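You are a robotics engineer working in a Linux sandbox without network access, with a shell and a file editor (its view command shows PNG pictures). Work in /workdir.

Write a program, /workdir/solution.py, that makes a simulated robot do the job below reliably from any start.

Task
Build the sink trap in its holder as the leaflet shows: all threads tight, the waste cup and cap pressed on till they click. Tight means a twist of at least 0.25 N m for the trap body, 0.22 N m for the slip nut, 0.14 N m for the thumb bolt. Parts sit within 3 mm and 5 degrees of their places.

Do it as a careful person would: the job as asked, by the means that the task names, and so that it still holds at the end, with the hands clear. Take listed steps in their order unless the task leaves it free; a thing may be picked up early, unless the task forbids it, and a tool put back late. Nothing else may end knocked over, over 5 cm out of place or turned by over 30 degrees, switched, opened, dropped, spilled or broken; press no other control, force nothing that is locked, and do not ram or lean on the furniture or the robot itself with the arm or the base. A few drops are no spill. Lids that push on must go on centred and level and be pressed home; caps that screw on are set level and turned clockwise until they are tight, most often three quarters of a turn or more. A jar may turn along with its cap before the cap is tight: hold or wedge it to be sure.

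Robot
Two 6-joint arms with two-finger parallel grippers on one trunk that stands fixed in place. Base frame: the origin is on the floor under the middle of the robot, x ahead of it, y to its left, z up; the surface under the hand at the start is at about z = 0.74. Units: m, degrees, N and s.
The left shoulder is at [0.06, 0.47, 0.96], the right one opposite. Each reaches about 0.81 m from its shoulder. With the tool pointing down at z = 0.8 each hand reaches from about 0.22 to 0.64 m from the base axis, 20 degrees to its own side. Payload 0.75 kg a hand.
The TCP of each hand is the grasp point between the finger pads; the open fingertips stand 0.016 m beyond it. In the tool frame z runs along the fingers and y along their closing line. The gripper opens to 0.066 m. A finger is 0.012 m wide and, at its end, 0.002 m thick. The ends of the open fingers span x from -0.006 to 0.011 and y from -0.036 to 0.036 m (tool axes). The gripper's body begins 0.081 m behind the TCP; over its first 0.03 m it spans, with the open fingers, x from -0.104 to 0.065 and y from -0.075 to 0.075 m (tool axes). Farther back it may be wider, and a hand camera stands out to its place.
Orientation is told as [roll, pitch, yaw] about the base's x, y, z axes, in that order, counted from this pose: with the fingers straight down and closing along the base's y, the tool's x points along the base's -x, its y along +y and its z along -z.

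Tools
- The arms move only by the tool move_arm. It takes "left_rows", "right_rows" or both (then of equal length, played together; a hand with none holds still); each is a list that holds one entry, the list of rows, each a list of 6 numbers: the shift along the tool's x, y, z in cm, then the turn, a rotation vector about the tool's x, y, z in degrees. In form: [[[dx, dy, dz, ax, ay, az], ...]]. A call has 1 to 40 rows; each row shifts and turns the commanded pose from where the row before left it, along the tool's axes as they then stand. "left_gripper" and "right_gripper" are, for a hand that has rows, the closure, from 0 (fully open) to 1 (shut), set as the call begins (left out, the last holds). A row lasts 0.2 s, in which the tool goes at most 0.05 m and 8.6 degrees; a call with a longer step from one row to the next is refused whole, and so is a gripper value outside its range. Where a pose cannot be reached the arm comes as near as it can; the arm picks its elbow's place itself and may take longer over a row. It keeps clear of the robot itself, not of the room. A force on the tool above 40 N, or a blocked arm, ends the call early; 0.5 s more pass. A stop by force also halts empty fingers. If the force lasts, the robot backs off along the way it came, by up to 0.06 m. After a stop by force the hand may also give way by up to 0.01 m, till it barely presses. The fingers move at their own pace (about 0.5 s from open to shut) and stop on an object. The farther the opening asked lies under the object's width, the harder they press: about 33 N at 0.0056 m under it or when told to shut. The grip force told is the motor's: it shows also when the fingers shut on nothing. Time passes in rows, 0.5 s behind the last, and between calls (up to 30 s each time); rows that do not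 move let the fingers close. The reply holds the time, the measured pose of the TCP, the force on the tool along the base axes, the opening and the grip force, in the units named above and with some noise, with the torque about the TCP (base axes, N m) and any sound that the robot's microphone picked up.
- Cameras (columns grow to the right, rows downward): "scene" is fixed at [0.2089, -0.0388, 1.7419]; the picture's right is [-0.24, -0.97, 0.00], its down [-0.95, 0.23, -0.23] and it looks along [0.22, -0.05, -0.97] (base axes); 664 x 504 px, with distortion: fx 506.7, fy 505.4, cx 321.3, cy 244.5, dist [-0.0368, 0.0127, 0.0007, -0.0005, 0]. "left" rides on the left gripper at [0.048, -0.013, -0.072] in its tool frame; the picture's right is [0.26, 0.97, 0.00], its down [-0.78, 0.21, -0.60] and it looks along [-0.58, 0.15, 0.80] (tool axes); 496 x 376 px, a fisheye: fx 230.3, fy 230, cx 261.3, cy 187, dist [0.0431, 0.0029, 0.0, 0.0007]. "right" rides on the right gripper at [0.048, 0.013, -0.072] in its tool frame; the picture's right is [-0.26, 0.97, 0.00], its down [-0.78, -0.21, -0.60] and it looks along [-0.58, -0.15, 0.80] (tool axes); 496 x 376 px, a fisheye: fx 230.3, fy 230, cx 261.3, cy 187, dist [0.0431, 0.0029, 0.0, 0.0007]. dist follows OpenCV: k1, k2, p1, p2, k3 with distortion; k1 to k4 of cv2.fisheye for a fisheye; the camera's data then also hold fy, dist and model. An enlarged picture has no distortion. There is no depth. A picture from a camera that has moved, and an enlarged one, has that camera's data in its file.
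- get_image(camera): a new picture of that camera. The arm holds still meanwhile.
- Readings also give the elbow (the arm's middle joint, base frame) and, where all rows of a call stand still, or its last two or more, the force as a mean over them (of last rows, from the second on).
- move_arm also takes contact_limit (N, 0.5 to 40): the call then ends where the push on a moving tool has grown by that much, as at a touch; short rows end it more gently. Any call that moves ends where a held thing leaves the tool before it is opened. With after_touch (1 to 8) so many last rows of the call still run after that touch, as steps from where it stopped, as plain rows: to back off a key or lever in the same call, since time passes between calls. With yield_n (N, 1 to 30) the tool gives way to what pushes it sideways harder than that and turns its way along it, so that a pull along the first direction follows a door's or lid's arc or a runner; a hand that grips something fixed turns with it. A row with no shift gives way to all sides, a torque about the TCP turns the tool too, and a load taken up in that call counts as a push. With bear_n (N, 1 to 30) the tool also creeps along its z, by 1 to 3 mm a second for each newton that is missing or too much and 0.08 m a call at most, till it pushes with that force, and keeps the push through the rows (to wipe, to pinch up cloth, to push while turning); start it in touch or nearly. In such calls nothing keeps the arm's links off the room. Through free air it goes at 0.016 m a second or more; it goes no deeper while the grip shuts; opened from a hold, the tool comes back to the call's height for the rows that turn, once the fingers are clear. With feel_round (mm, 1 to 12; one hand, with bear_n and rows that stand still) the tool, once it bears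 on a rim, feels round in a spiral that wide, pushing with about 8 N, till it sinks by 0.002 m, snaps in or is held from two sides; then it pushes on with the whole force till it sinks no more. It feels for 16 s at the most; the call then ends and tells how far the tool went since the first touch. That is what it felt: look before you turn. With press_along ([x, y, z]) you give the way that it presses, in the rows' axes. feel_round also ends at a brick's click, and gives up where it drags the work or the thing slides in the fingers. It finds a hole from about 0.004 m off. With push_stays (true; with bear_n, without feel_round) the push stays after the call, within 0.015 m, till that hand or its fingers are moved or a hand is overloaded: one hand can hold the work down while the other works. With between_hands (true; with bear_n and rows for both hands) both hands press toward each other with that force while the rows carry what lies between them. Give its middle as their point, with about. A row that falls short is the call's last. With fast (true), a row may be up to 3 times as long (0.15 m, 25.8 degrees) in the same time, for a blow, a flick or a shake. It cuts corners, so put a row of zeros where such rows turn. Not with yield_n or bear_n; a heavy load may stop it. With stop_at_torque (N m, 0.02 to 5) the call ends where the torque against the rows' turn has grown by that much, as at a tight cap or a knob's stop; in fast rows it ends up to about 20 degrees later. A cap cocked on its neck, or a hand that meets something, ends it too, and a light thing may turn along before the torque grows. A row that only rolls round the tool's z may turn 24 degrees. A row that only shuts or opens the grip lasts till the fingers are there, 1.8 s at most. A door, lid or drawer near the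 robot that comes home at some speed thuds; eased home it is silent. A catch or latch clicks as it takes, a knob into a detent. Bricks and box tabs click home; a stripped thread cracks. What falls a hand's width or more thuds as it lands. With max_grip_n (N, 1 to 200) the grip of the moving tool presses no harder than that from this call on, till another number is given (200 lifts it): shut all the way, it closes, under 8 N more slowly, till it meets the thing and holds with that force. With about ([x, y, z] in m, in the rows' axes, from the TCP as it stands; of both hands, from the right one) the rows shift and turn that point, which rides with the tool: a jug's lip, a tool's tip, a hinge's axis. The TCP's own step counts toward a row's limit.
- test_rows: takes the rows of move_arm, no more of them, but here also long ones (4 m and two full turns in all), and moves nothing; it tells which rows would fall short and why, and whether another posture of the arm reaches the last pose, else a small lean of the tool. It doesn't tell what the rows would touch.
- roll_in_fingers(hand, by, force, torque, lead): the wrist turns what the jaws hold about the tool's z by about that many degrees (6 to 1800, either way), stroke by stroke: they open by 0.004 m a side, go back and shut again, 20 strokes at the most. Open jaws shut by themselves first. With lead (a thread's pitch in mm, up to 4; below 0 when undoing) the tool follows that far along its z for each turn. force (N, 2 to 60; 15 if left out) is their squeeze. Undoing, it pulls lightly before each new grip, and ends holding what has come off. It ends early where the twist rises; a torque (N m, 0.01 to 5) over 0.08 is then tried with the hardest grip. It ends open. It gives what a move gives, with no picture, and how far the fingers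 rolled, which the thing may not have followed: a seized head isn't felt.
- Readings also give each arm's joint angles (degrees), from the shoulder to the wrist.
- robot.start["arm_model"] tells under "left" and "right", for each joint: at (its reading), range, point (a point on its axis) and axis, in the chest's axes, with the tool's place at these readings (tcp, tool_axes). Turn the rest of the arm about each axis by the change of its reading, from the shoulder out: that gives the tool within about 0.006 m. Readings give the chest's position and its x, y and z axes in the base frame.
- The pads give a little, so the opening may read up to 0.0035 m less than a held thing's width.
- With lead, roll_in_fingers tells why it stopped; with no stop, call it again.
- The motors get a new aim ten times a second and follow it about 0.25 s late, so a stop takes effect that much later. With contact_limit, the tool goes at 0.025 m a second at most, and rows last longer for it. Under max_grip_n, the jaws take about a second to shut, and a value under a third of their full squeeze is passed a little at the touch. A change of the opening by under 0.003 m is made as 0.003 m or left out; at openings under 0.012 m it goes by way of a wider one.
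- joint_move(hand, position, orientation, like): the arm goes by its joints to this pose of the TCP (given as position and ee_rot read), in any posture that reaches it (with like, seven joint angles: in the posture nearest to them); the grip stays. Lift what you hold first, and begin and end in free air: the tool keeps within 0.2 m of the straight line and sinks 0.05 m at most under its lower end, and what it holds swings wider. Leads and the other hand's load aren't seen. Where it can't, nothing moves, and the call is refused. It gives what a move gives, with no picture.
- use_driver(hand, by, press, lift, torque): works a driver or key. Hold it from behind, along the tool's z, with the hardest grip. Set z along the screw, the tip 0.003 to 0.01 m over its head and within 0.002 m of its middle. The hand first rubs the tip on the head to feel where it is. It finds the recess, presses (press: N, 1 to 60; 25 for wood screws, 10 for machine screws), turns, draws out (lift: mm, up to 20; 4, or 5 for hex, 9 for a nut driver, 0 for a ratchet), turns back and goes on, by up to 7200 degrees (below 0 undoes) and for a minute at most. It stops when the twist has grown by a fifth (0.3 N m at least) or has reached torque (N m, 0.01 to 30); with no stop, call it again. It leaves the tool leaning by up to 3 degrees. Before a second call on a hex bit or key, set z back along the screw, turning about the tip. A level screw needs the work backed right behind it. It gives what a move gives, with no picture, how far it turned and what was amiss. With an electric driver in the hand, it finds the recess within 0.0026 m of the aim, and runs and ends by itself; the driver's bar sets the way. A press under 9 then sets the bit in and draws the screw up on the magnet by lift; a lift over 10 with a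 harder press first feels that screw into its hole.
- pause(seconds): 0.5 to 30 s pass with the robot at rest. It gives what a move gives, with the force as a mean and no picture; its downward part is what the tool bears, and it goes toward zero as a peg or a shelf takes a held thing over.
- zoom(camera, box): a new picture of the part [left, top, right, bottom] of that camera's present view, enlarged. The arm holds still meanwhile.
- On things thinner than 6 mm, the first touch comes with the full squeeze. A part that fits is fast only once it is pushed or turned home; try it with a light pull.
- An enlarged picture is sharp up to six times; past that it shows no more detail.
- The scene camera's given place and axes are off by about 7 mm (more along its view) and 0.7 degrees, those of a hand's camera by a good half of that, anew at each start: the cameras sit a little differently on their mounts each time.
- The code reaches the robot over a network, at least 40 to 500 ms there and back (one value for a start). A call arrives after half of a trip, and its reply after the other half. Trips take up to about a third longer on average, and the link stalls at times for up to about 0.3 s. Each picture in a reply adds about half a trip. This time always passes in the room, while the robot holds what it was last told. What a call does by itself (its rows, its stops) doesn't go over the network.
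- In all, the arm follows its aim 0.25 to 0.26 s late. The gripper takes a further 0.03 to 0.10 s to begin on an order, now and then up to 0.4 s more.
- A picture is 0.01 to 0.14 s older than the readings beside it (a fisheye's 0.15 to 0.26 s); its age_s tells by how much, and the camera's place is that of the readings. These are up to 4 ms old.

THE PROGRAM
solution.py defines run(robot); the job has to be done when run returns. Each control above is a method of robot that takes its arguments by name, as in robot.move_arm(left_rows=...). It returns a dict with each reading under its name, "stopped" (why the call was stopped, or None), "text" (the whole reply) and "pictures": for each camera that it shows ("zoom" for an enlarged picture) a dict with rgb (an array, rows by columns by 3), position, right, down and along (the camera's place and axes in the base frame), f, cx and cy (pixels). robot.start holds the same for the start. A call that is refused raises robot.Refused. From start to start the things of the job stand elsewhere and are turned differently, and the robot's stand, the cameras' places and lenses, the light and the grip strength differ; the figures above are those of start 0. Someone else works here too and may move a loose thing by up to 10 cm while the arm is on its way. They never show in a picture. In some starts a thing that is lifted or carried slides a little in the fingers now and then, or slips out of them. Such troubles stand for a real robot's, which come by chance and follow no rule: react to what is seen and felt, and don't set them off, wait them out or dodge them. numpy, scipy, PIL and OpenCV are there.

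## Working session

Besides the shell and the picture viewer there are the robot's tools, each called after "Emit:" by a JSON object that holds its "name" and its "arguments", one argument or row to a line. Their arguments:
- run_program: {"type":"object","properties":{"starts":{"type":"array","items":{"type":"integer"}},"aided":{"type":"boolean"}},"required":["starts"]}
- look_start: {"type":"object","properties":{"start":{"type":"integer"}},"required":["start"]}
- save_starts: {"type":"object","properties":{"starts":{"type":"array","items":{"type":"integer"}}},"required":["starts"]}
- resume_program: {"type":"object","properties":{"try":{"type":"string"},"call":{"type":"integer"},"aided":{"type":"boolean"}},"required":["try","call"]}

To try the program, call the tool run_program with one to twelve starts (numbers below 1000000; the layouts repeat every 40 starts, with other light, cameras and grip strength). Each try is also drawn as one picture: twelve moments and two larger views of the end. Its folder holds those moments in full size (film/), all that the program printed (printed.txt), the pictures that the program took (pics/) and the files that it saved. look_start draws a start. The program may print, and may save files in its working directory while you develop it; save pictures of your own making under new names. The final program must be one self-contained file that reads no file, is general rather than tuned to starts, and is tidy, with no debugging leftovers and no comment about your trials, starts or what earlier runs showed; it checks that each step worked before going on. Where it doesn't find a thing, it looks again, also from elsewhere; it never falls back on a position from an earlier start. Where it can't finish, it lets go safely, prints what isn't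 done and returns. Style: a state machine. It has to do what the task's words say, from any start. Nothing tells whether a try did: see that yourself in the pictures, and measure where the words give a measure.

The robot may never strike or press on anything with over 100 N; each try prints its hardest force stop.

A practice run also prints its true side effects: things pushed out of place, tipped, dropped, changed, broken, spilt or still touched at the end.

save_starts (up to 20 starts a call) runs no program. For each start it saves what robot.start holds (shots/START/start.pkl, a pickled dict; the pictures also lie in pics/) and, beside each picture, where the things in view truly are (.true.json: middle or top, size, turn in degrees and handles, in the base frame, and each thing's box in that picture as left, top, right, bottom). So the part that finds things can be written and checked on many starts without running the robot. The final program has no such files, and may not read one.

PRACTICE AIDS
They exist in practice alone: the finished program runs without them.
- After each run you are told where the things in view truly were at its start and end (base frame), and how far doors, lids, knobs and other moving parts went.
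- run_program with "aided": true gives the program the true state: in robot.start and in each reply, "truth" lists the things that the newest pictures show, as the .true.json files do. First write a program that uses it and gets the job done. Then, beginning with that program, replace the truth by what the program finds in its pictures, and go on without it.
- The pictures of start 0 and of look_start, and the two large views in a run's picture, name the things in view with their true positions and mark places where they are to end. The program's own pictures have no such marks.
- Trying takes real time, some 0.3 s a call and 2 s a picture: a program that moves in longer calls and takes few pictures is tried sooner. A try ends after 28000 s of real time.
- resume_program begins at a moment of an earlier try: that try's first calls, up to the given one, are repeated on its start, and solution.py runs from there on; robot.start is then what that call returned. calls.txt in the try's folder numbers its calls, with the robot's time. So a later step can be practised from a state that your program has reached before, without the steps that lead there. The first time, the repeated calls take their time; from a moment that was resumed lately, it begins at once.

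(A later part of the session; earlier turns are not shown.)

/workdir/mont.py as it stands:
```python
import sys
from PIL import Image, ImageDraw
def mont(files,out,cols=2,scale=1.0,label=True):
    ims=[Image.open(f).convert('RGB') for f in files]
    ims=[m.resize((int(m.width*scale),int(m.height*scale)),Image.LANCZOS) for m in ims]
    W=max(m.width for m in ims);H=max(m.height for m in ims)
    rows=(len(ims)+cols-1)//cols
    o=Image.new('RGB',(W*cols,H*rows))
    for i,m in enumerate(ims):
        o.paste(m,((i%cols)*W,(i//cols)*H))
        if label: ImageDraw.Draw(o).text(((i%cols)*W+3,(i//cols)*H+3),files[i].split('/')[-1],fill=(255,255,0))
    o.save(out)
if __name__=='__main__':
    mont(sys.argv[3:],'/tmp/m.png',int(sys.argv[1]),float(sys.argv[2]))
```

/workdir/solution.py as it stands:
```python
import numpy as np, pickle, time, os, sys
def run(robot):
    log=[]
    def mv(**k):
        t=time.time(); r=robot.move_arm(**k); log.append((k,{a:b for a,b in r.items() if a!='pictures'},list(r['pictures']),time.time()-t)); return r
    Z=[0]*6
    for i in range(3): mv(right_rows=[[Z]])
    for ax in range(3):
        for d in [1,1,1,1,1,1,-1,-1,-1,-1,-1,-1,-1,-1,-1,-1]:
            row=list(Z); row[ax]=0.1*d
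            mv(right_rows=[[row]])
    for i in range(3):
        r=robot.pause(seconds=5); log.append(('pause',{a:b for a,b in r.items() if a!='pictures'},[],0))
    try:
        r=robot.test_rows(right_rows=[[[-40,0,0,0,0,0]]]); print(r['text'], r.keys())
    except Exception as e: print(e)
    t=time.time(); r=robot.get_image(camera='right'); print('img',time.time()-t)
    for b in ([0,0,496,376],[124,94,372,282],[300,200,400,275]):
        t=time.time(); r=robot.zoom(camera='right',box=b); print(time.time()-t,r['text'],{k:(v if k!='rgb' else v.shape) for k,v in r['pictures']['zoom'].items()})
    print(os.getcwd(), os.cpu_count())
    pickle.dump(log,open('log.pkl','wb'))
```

```bash
cd /workdir; python3 -c "
import pickle,numpy as np
L=pickle.load(open('runs/005_start0/log.pkl','rb'))
p0=np.array([0.3999,-0.3187,1.0598])
for k,r,p,t in L:
    print(k if k=='pause' else k['right_rows'][0][0][:3],np.round((np.array(r['right_position'])-p0)*1000,1),r['right_ee_rot'],r['right_ft_force'],r['right_joint angles'],round(t,2))
"; python3 mont.py 4 1 runs/005_start0/pics/05*.png
```

```text
[0, 0, 0] [ 0.1 -0.4  0. ] [-0.4, 0.4, 0.0] [0.8, -0.2, 1.5] [24.1, 2.8, 0.0, 86.7, -0.2, 91.1, 24.0] 0.5
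[0, 0, 0] [ 0.1 -0.4 -0.1] [-0.4, 0.4, 0.0] [0.1, 0.1, 0.4] [24.1, 2.8, 0.0, 86.7, -0.2, 91.1, 24.0] 0.61
[0, 0, 0] [ 0.1 -0.4 -0.1] [-0.4, 0.4, 0.1] [0.5, 0.1, 0.6] [24.1, 2.8, 0.0, 86.7, -0.2, 91.1, 24.0] 0.5
[0.1, 0, 0] [ 0.  -0.4 -0.2] [-0.4, 0.4, 0.1] [1.0, -0.8, -0.1] [24.1, 2.8, 0.0, 86.7, -0.2, 91.1, 24.0] 0.46
[0.1, 0, 0] [-0.1 -0.2 -0.2] [-0.4, 0.4, 0.0] [2.6, 1.1, 2.0] [24.1, 2.8, 0.0, 86.8, -0.2, 91.1, 24.0] 0.57
[0.1, 0, 0] [-1.   0.5 -1.1] [-0.5, 0.6, 0.0] [3.7, 0.9, 1.7] [24.2, 2.8, 0.0, 86.9, -0.2, 91.1, 24.2] 0.61
[0.1, 0, 0] [-2.   0.1 -3. ] [-0.6, 0.9, 0.0] [3.7, 1.2, 2.4] [24.3, 2.7, 0.0, 87.3, -0.2, 91.0, 24.2] 0.38
[0.1, 0, 0] [-2.9 -0.2 -4.1] [-0.7, 1.0, -0.1] [3.6, 1.1, 1.7] [24.3, 2.7, 0.0, 87.5, -0.2, 91.0, 24.3] 0.96
[0.1, 0, 0] [-3.7 -0.5 -5.6] [-0.8, 1.2, -0.1] [5.6, 0.9, 2.0] [24.3, 2.7, 0.0, 87.9, -0.2, 90.9, 24.3] 0.36
[-0.1, 0, 0] [-3.8 -0.5 -5.6] [-0.8, 1.2, 0.0] [4.3, 2.2, 1.2] [24.3, 2.7, 0.0, 87.9, -0.2, 90.9, 24.3] 0.35
[-0.1, 0, 0] [-3.8 -0.5 -5.5] [-0.8, 1.2, 0.0] [0.7, 0.0, -0.9] [24.3, 2.7, 0.0, 87.9, -0.2, 90.9, 24.3] 0.49
[-0.1, 0, 0] [-3.7 -0.4 -5.2] [-0.8, 1.2, 0.0] [-0.8, -0.3, -3.1] [24.3, 2.7, 0.0, 87.8, -0.2, 90.9, 24.3] 0.44
[-0.1, 0, 0] [-2.9 -0.4 -3.7] [-0.7, 0.9, 0.0] [-2.3, -1.1, -3.3] [24.3, 2.7, 0.0, 87.6, -0.2, 91.0, 24.2] 0.4
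[-0.1, 0, 0] [-2.5 -0.7 -3.1] [-0.6, 0.9, 0.0] [-1.2, 0.1, -1.5] [24.2, 2.6, 0.0, 87.5, -0.2, 91.0, 24.1] 0.51
[-0.1, 0, 0] [-1.8 -0.6 -2.4] [-0.6, 0.7, 0.0] [-2.4, -0.4, -1.5] [24.1, 2.6, 0.0, 87.3, -0.2, 91.0, 24.1] 0.86
[-0.1, 0, 0] [-1.  -0.2 -1. ] [-0.4, 0.5, 0.0] [-2.8, -1.6, -2.6] [24.1, 2.7, 0.0, 87.1, -0.2, 91.0, 24.1] 0.46
[-0.1, 0, 0] [ 0.3 -0.2  1. ] [-0.3, 0.1, 0.0] [-4.3, -1.9, -2.2] [24.0, 2.7, 0.0, 86.6, -0.2, 91.0, 24.0] 0.43
[-0.1, 0, 0] [ 0.5 -0.2  1.2] [-0.3, 0.1, 0.0] [-3.7, -1.7, -1.6] [24.0, 2.7, 0.0, 86.6, -0.2, 91.0, 24.0] 0.4
[-0.1, 0, 0] [ 1.5 -0.4  2.2] [-0.2, 0.0, 0.0] [-4.2, -1.4, -2.0] [23.9, 2.7, 0.0, 86.4, -0.2, 91.0, 23.9] 0.49
[0, 0.1, 0] [ 1.8 -0.3  1.8] [-0.2, 0.1, 0.0] [-4.5, -2.2, -2.6] [23.9, 2.8, 0.0, 86.3, -0.2, 91.0, 23.9] 0.37
[0, 0.1, 0] [ 2.4 -0.2  2.1] [-0.2, 0.0, 0.0] [-3.5, -2.0, -0.9] [23.9, 2.9, 0.0, 86.2, -0.2, 91.1, 23.9] 0.4
[0, 0.1, 0] [2.6 0.  1.6] [-0.2, 0.0, 0.0] [-4.1, -2.3, -2.3] [23.9, 3.0, 0.0, 86.1, -0.2, 91.1, 23.9] 0.68
[0, 0.1, 0] [2.5 1.8 2.3] [-0.2, 0.0, 0.0] [-2.8, -2.5, -1.4] [24.2, 3.0, 0.0, 86.0, -0.2, 91.1, 24.2] 0.55
[0, 0.1, 0] [2.2 2.4 2.2] [-0.2, -0.1, -0.1] [-2.8, -0.3, -1.1] [24.3, 3.0, 0.0, 86.0, -0.2, 91.1, 24.3] 0.66
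[0, 0.1, 0] [2.4 3.8 2. ] [-0.2, 0.0, -0.1] [-4.8, -2.7, -2.9] [24.5, 3.2, 0.0, 85.9, -0.2, 91.1, 24.5] 0.62
[0, -0.1, 0] [2.4 3.9 2.2] [-0.2, 0.0, -0.1] [-3.2, -1.4, -2.1] [24.5, 3.2, 0.0, 85.8, -0.2, 91.1, 24.5] 0.71
[0, -0.1, 0] [2.4 4.  2.2] [-0.2, 0.0, 0.0] [-2.2, -0.8, 0.0] [24.5, 3.2, 0.0, 85.8, -0.2, 91.1, 24.5] 0.58
[0, -0.1, 0] [2.7 3.5 2.2] [-0.2, 0.0, 0.0] [-4.0, -0.4, -2.0] [24.4, 3.2, 0.0, 85.8, -0.2, 91.1, 24.4] 0.44
[0, -0.1, 0] [2.8 3.4 2.3] [-0.2, 0.0, 0.0] [-2.1, 0.4, -1.6] [24.4, 3.2, 0.0, 85.8, -0.2, 91.2, 24.4] 0.81
[0, -0.1, 0] [3.6 1.5 2.1] [-0.2, 0.0, 0.0] [-2.1, 0.0, -0.6] [24.1, 3.2, 0.0, 85.8, -0.1, 91.2, 24.0] 0.45
[0, -0.1, 0] [4.  0.8 2.2] [-0.2, 0.0, 0.0] [-1.2, -0.2, -0.2] [23.9, 3.2, 0.0, 85.7, -0.1, 91.2, 23.9] 0.54
[0, -0.1, 0] [ 4.1 -0.1  2.3] [-0.2, 0.0, 0.0] [-1.3, -0.5, -0.7] [23.8, 3.2, 0.0, 85.7, -0.1, 91.2, 23.7] 0.49
[0, -0.1, 0] [ 4.1 -0.3  2.2] [-0.2, 0.0, 0.0] [-0.3, 0.9, 0.6] [23.8, 3.2, 0.0, 85.8, -0.1, 91.2, 23.7] 0.37
[0, -0.1, 0] [ 4.4 -1.2  1.8] [-0.2, 0.0, 0.0] [0.9, 0.6, 1.5] [23.6, 3.2, 0.0, 85.8, -0.1, 91.2, 23.5] 0.5
[0, -0.1, 0] [ 4.8 -2.3  1.8] [-0.2, 0.1, 0.0] [1.2, 0.4, 2.3] [23.5, 3.2, 0.0, 85.8, -0.1, 91.2, 23.4] 0.54
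[0, 0, 0.1] [ 3.7 -3.   0. ] [-0.4, 0.4, 0.0] [2.2, 1.4, 2.1] [23.4, 3.2, 0.0, 86.2, -0.1, 91.2, 23.4] 0.9
[0, 0, 0.1] [ 4.  -3.  -0.2] [-0.3, 0.3, 0.0] [2.0, 0.5, 2.7] [23.4, 3.2, 0.0, 86.3, -0.1, 91.0, 23.3] 0.64
[0, 0, 0.1] [ 4.2 -2.7 -1.1] [-0.3, 0.2, 0.0] [2.3, 0.4, 2.0] [23.4, 3.2, 0.0, 86.4, -0.1, 90.8, 23.3] 0.55
[0, 0, 0.1] [ 4.2 -2.8 -2.2] [-0.3, 0.3, 0.0] [0.9, 0.6, 1.5] [23.4, 3.2, 0.0, 86.6, -0.1, 90.6, 23.3] 0.52
[0, 0, 0.1] [ 4.3 -2.9 -3.5] [-0.3, 0.3, 0.0] [2.7, 0.6, 3.3] [23.4, 3.2, 0.0, 86.8, -0.1, 90.4, 23.3] 0.52
[0, 0, 0.1] [ 4.2 -3.  -4.8] [-0.3, 0.3, 0.0] [1.8, 1.6, 2.2] [23.4, 3.2, 0.0, 87.1, -0.1, 90.1, 23.3] 0.5
[0, 0, -0.1] [ 4.2 -3.1 -4.9] [-0.3, 0.3, 0.0] [0.0, -0.3, 0.6] [23.4, 3.2, 0.0, 87.1, -0.1, 90.1, 23.3] 0.59
[0, 0, -0.1] [ 4.2 -3.1 -4.9] [-0.3, 0.3, 0.0] [-0.9, -0.4, -1.5] [23.4, 3.2, 0.0, 87.1, -0.1, 90.1, 23.3] 0.73
[0, 0, -0.1] [ 4.  -3.1 -4.8] [-0.3, 0.3, 0.0] [-1.2, -0.4, 0.0] [23.4, 3.2, 0.0, 87.1, -0.1, 90.2, 23.3] 0.51
[0, 0, -0.1] [ 3.4 -3.4 -4.8] [-0.4, 0.5, 0.0] [-0.9, -1.1, -1.5] [23.4, 3.2, 0.0, 87.1, -0.1, 90.4, 23.3] 0.41
[0, 0, -0.1] [ 2.8 -3.7 -4.5] [-0.4, 0.7, 0.0] [-1.0, -0.3, -2.2] [23.4, 3.2, 0.0, 87.1, -0.1, 90.6, 23.3] 0.37
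[0, 0, -0.1] [ 2.9 -3.6 -3.1] [-0.4, 0.7, 0.0] [-2.6, -1.4, -2.4] [23.4, 3.2, 0.0, 86.8, -0.1, 90.9, 23.3] 0.37
[0, 0, -0.1] [ 3.  -3.5 -2.5] [-0.4, 0.7, 0.0] [-2.8, -1.3, -3.6] [23.4, 3.2, 0.0, 86.6, -0.1, 91.0, 23.3] 0.46
[0, 0, -0.1] [ 3.  -3.7 -1.5] [-0.4, 0.7, 0.0] [-2.4, -0.3, -2.1] [23.4, 3.2, 0.0, 86.5, -0.1, 91.2, 23.3] 0.43
[0, 0, -0.1] [ 3.  -3.6  0.4] [-0.4, 0.6, 0.0] [-2.1, -0.6, -1.9] [23.3, 3.2, 0.0, 86.1, -0.1, 91.5, 23.3] 0.85
[0, 0, -0.1] [ 3.2 -3.8  0.9] [-0.4, 0.6, 0.0] [-2.9, -1.4, -2.4] [23.3, 3.2, 0.0, 86.0, -0.1, 91.6, 23.3] 0.4
pause [ 3.7 -3.6  2.4] [-0.3, 0.5, 0.0] [-1.1, -0.5, -1.8] [23.3, 3.2, 0.0, 85.7, -0.1, 91.7, 23.3] 0
pause [ 3.9 -3.9  3.3] [-0.3, 0.4, -0.1] [-0.6, -0.1, -1.2] [23.3, 3.2, 0.0, 85.6, -0.1, 91.8, 23.3] 0
pause [ 4.  -4.   3.6] [-0.3, 0.4, -0.1] [-0.7, 0.9, -0.3] [23.3, 3.2, 0.0, 85.5, -0.1, 91.8, 23.3] 0Traceback (most recent call last):
  File "/workdir/mont.py", line 14, in <module>
    mont(sys.argv[3:],'/tmp/m.png',int(sys.argv[1]),float(sys.argv[2]))
    ~~~~^^^^^^^^^^^^^^^^^^^^^^^^^^^^^^^^^^^^^^^^^^^^^^^^^^^^^^^^^^^^^^^
  File "/workdir/mont.py", line 4, in mont
    ims=[Image.open(f).convert('RGB') for f in files]
         ~~~~~~~~~~^^^
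    fp = builtins.open(filename, "rb")
FileNotFoundError: [Errno 2] No such file or directory: 'runs/005_start0/pics/05*.png'
```

View /tmp/m.png

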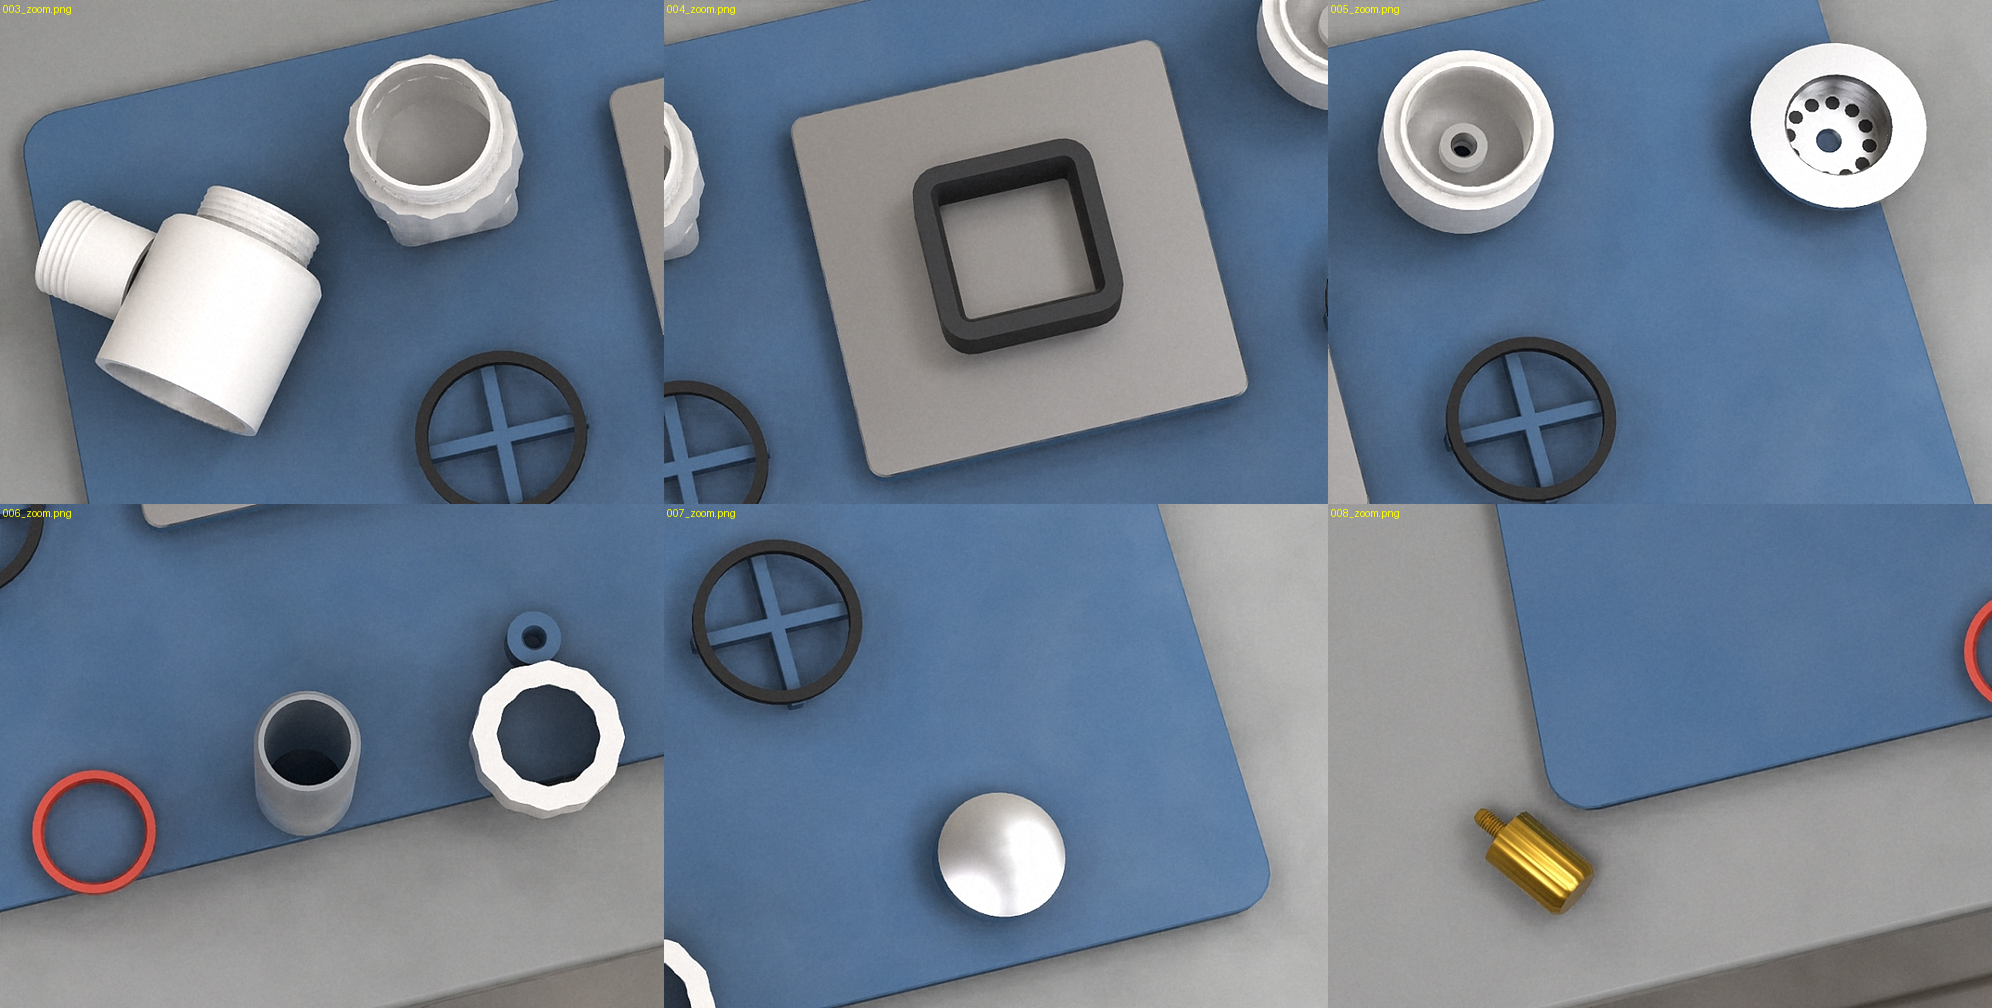

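```bash
cd /workdir; ls runs/005_start0/pics; python3 mont.py 4 1 $(ls runs/005_start0/pics/*.png | tail -4)
```

```text
000_left.json
000_left.png
000_right.json
000_right.png
000_scene.json
000_scene.png
066_right.json
066_right.png
067_zoom.json
067_zoom.png
068_zoom.json
068_zoom.png
069_zoom.json
069_zoom.png
```

View /tmp/m.png

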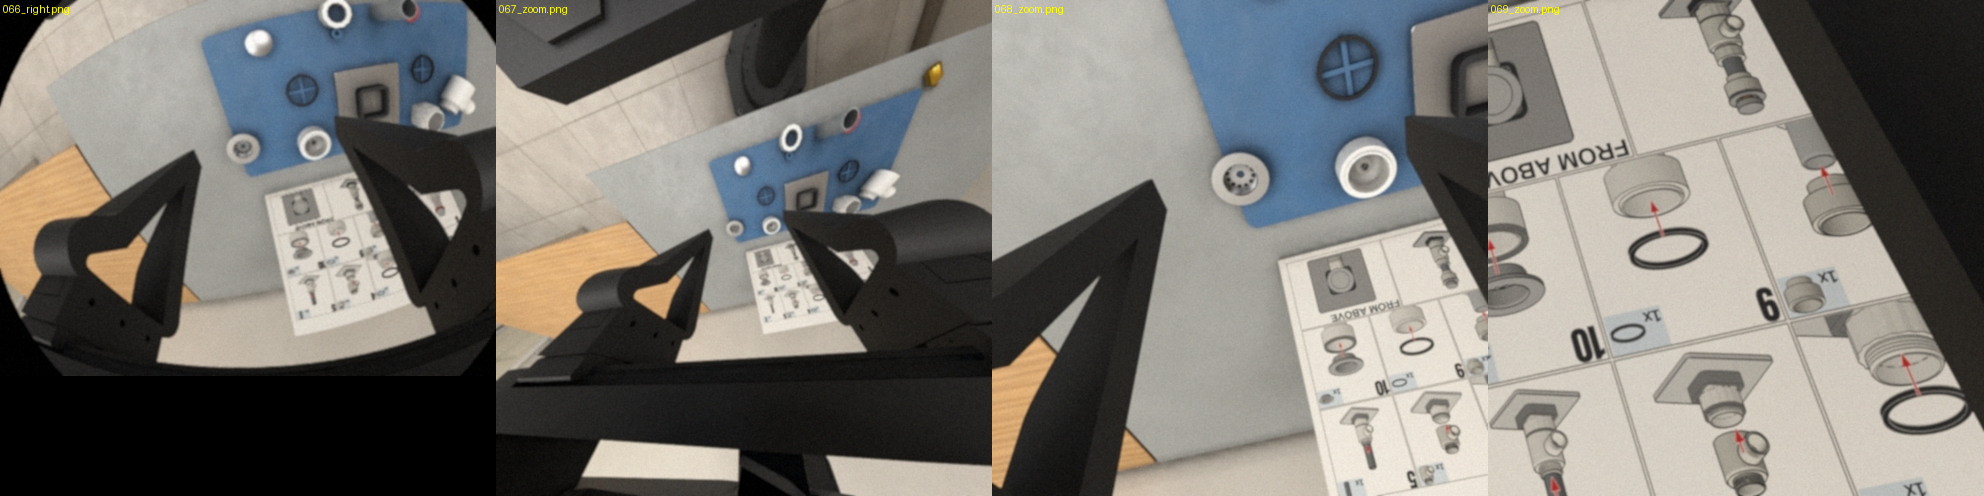

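```bash
cd /workdir; python3 -c "
import pickle
T=pickle.load(open('T.pkl','rb'))
print(T[6]['sink trap leaflet'])"
cat > dev/k0.py <<'E'
import numpy as np, pickle, time
from scipy.spatial.transform import Rotation as Rot
UP=np.array([0,0,1.])
def rv(v): return Rot.from_rotvec(v).as_matrix()
def logr(R): return Rot.from_matrix(R).as_rotvec()
def rx(a): c,s=np.cos(a),np.sin(a); return np.array([[1,0,0],[0,c,-s],[0,s,c]])
def ry(a): c,s=np.cos(a),np.sin(a); return np.array([[c,0,s],[0,1,0],[-s,0,c]])
def rz(a): c,s=np.cos(a),np.sin(a); return np.array([[c,-s,0],[s,c,0],[0,0,1]])
def pose(R,p):
    T=np.eye(4);T[:3,:3]=R;T[:3,3]=p;return T
def inv(T): return pose(T[:3,:3].T,-T[:3,:3].T@T[:3,3])
DOWN=np.diag([-1.,1,-1]); D=np.radians
def hand(p,yaw,pitch,roll=0): return pose(rz(D(yaw))@ry(-D(pitch))@DOWN@rz(D(roll)),p)
SH={'left':np.array([.06,.47,.96]),'right':np.array([.06,-.47,.96])}
SG={'left':np.array([-1,1,1,-1,1,-1.]),'right':np.ones(6)}
TOOL=ry(-np.pi/2)@DOWN
def fk(h,q):
    R=rz(q[0])@ry(q[1]); p=SH[h]+R@[.06,0,.3]
    R=R@ry(q[2]-np.pi/2); p=p+R@[.3,0,0]
    R=R@rx(q[3])@ry(q[4])@rx(q[5]); return pose(R@TOOL,p+R@[.2,0,0])
def ik(h,T):
    w=T[:3,3]-.2*T[:3,2]-SH[h]; a=np.arctan2(w[1],w[0]); r=np.hypot(*w[:2]); d=np.linalg.norm(w); L=np.hypot(.06,.3)
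    if d>L+.3: return None
    b=np.arccos((L*L+d*d-.09)/(2*L*d)); e=np.arccos((d*d-L*L-.09)/(2*L*.3)); o=np.arctan2(.06,.3)
    q1=np.arctan2(r,w[2])-b-o; q2=e+o
    M=(rz(a)@ry(q1+q2-np.pi/2)).T@T[:3,:3]@TOOL.T
    return np.array([a,q1,q2,np.arctan2(M[1,0],-M[2,0]),np.arccos(np.clip(M[0,0],-1,1)),np.arctan2(M[0,1],M[0,2])])
def lerp(A,B,t): return pose(A[:3,:3]@rv(t*logr(A[:3,:3].T@B[:3,:3])),A[:3,3]+t*(B[:3,3]-A[:3,3]))
class Bot:
    def __init__(s,robot):
        s.r=robot; s.last=robot.start; s.log=[]; s.cmd={h:s.read(h) for h in SH}; s.truth=robot.start.get('truth')
    def read(s,h):
        r=s.last; return pose(Rot.from_euler('xyz',r[h+'_ee_rot'],degrees=True).as_matrix()@DOWN,r[h+'_position'])
    def call(s,name,tag='',**k):
        t=time.time(); r=getattr(s.r,name)(**k)
        if 'left_position' in r: s.last=r
        if 'truth' in r: s.truth=r['truth']
        s.log.append(dict(name=name,tag=tag,k=k,r=r,last={a:b for a,b in s.last.items() if a!='pictures'},cmd={h:c.copy() for h,c in s.cmd.items()},dt=time.time()-t))
        return r
    def play(s,h,Ts,tag='',**k):
        for i in range(0,len(Ts),40):
            rows=[]
            for T in Ts[i:i+40]:
                d=inv(s.cmd[h])@T; rows.append([float(x) for x in np.r_[d[:3,3]*100,np.degrees(logr(d[:3,:3]))]]); s.cmd[h]=T
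            if 'grip' in k: k[h+'_gripper']=k.pop('grip')
            r=s.call('move_arm',tag,**{h+'_rows':[rows]},**k)
            if r['stopped']: s.cmd[h]=s.read(h); break
        return r
    def line(s,h,T,step=.03,ang=7,still=0,**k):
        A=s.cmd[h]; n=int(max(1,np.ceil(np.linalg.norm(T[:3,3]-A[:3,3])/step),np.ceil(np.degrees(np.linalg.norm(logr(A[:3,:3].T@T[:3,:3])))/ang)))
        return s.play(h,[lerp(A,T,(i+1)/n) for i in range(n)]+[T]*still,**k)
    def joint(s,h,T,still=0,**k):
        a,b=ik(h,s.cmd[h]),ik(h,T); n=2
        while 1:
            Ts=[fk(h,a+(b-a)*i/n) for i in range(n+1)]
            if all(np.linalg.norm((inv(A)@B)[:3,3])<.045 and np.linalg.norm(logr((inv(A)@B)[:3,:3]))<D(8) for A,B in zip(Ts,Ts[1:])): break
            n+=1
        return s.play(h,Ts[1:]+[T]*still,**k)
    def zoom(s,cam,box,tag=''): return s.call('zoom',tag,camera=cam,box=[float(x) for x in box])['pictures']['zoom']
    def zoom_at(s,cam,p,half,tag=''):
        c=s.r.start['pictures'][cam]; v=np.array(p)-c['position']; z=v@c['along']; u=c['cx']+c['f']*(v@c['right'])/z; w=c['cy']+c['f']*(v@c['down'])/z
        H,W=c['rgb'].shape[:2]; hv=half*H/W; u=np.clip(u,half,W-half); w=np.clip(w,hv,H-hv)
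        return s.zoom(cam,[u-half,w-hv,u+half,w+hv],tag)
    def save(s): pickle.dump(s.log,open('log.pkl','wb'))
E
cat > dev/x1.py <<'E'
def run(robot):
    b=Bot(robot)
    try:
        for h in SH: print(np.degrees(ik(h,b.read(h)))*SG[h], robot.start[h+'_joint angles'])
        b.joint('left',hand([.35,.45,1.0],0,0)); 
        # gripper silhouettes
        for roll in (0,90,-90):
            T=hand([.42,-.02,.98],55,85,roll); b.joint('right',T,still=3)
            b.zoom_at('scene',T[:3,3]-.08*T[:3,2],120,'grip'); b.zoom_at('scene',T[:3,3]-.03*T[:3,2],56,'grip')
            if roll==0:
                b.line('right',T,grip=.6,still=4); b.zoom_at('scene',T[:3,3]-.03*T[:3,2],56,'grip'); b.line('right',T,grip=0,still=3)
        b.joint('right',hand([.35,-.42,1.0],0,0))
        b.zoom_at('scene',[.468,-.115,.75],170,'board')
        # low views
        for h,p,yaw,pitch in [('right',[.47,-.27,.83],30,35),('right',[.47,-.36,.82],0,35),('right',[.33,-.30,.82],0,35),('right',[.44,-.16,.83],40,35),('right',[.30,-.18,.86],40,25),('left',[.49,.07,.86],-45,40),('left',[.46,.15,.85],-35,40),('left',[.30,.18,.82],-30,30),('left',[.31,.02,.86],-60,25)]:
            T=hand(p,yaw,pitch); U=T.copy(); U[2,3]+=.1
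            b.joint(h,U); b.line(h,T,still=3)
            b.zoom(h,[0,0,496,376],'low'); b.zoom(h,[130,0,390,200],'low')
            b.line(h,U)
            if p[0]==.30 and h=='right': b.joint('right',hand([.35,-.42,1.0],0,0))
    finally: b.save()
E
cat dev/k0.py dev/x1.py > solution.py
```

```text
{'name': 'sink trap leaflet', 'centre': [0.687, 0.006, 0.873], 'size': [0.42, 0.193, 0.265], 'yaw': -86.0, 'tilt': 0, 'foot_top_z': [0.74, 1.005], 'box': [255, 183, 476, 374]}
```

Emit:
{"name": "run_program", "arguments": {
  "starts": [0],
  "aided": true
}}

```text
start 0: the program ran to its end; ended at 84 s after 61 calls; force stops 0; side effects: none; picture: runs/006_start0/film.png
truly, at the start (base frame, m): sediment cup middle [0.553, 0.01, 0.776], turned -90.0 degrees; sealing ring middle [0.458, 0.01, 0.757], turned -90.0 degrees; dip tube middle [0.344, -0.081, 0.795], turned 86.0 degrees; red washer middle [0.345, -0.011, 0.751], turned -49.0 degrees; sealing ring middle [0.458, -0.24, 0.757], turned -90.0 degrees; waste strainer middle [0.533, -0.368, 0.756], turned 129.0 degrees; trap body middle [0.526, 0.102, 0.776], turned 51.0 degrees; slip nut middle [0.34, -0.161, 0.758], turned 0.0 degrees; waste cup middle [0.553, -0.24, 0.768], turned -90.0 degrees; thumb bolt middle [0.318, 0.16, 0.75], turned 129.0 degrees; waste cap middle [0.363, -0.291, 0.755], turned 10.0 degrees; blue work board middle [0.468, -0.115, 0.751], turned -90.0 degrees; trap holder middle [0.503, -0.115, 0.762], turned -90.0 degrees
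truly, at the end (base frame, m): sediment cup middle [0.553, 0.01, 0.776], turned -90.0 degrees; sealing ring middle [0.458, 0.01, 0.757], turned -90.0 degrees; dip tube middle [0.344, -0.081, 0.795], turned 86.0 degrees; red washer middle [0.345, -0.011, 0.751], turned -49.0 degrees; sealing ring middle [0.458, -0.24, 0.757], turned -90.0 degrees; waste strainer middle [0.533, -0.368, 0.756], turned 129.0 degrees; trap body middle [0.526, 0.102, 0.776], turned 51.0 degrees; slip nut middle [0.34, -0.161, 0.758], turned 0.0 degrees; waste cup middle [0.553, -0.24, 0.768], turned -90.0 degrees; thumb bolt middle [0.318, 0.16, 0.75], turned 129.0 degrees; waste cap middle [0.363, -0.291, 0.755], turned 10.0 degrees; blue work board middle [0.468, -0.115, 0.751], turned -90.0 degrees; trap holder middle [0.503, -0.115, 0.762], turned -90.0 degrees
[5.59626675e+01 3.57629559e+01 5.58203481e+01 2.24988054e-02
 8.92766271e+01 5.59591603e+01] [55.9, 35.9, 0.0, 55.7, 0.1, 89.3, 55.9]
[ 2.40331500e+01  2.70443349e+00  8.67312322e+01 -7.03785768e-02
  9.11431656e+01  2.40307923e+01] [24.1, 2.8, 0.0, 86.7, -0.1, 91.1, 24.0]
```

```bash
cd /workdir; python3 mont.py 3 1 $(ls runs/006_start0/pics/*zoom.png | head -6)
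```

```text
(no output)
```

View /tmp/m.png

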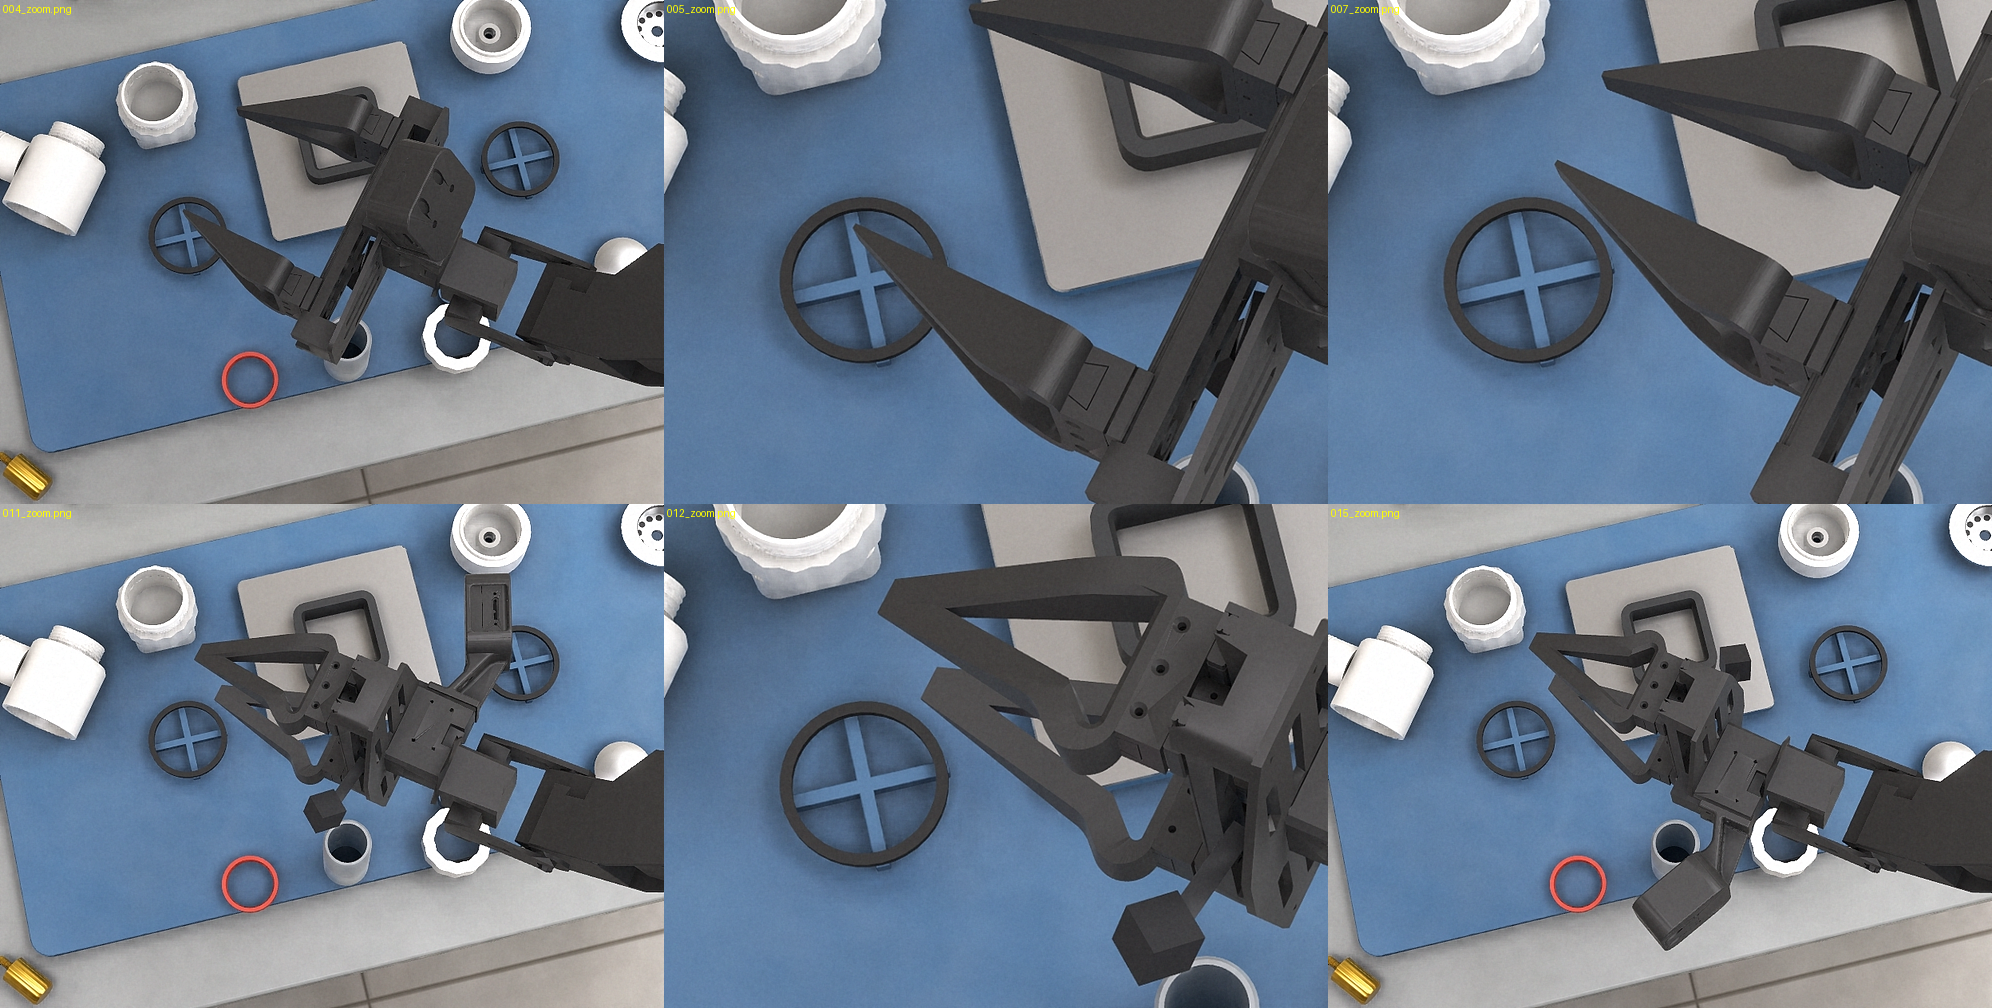

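```bash
cd /workdir; python3 -c "
from mont import *;import glob
f=sorted(glob.glob('runs/006_start0/pics/*zoom.png'))[8:]
mont(f[1::2]+f[0:6:2],'/tmp/m2.png',4,1)"
```

```text
(no output)
```

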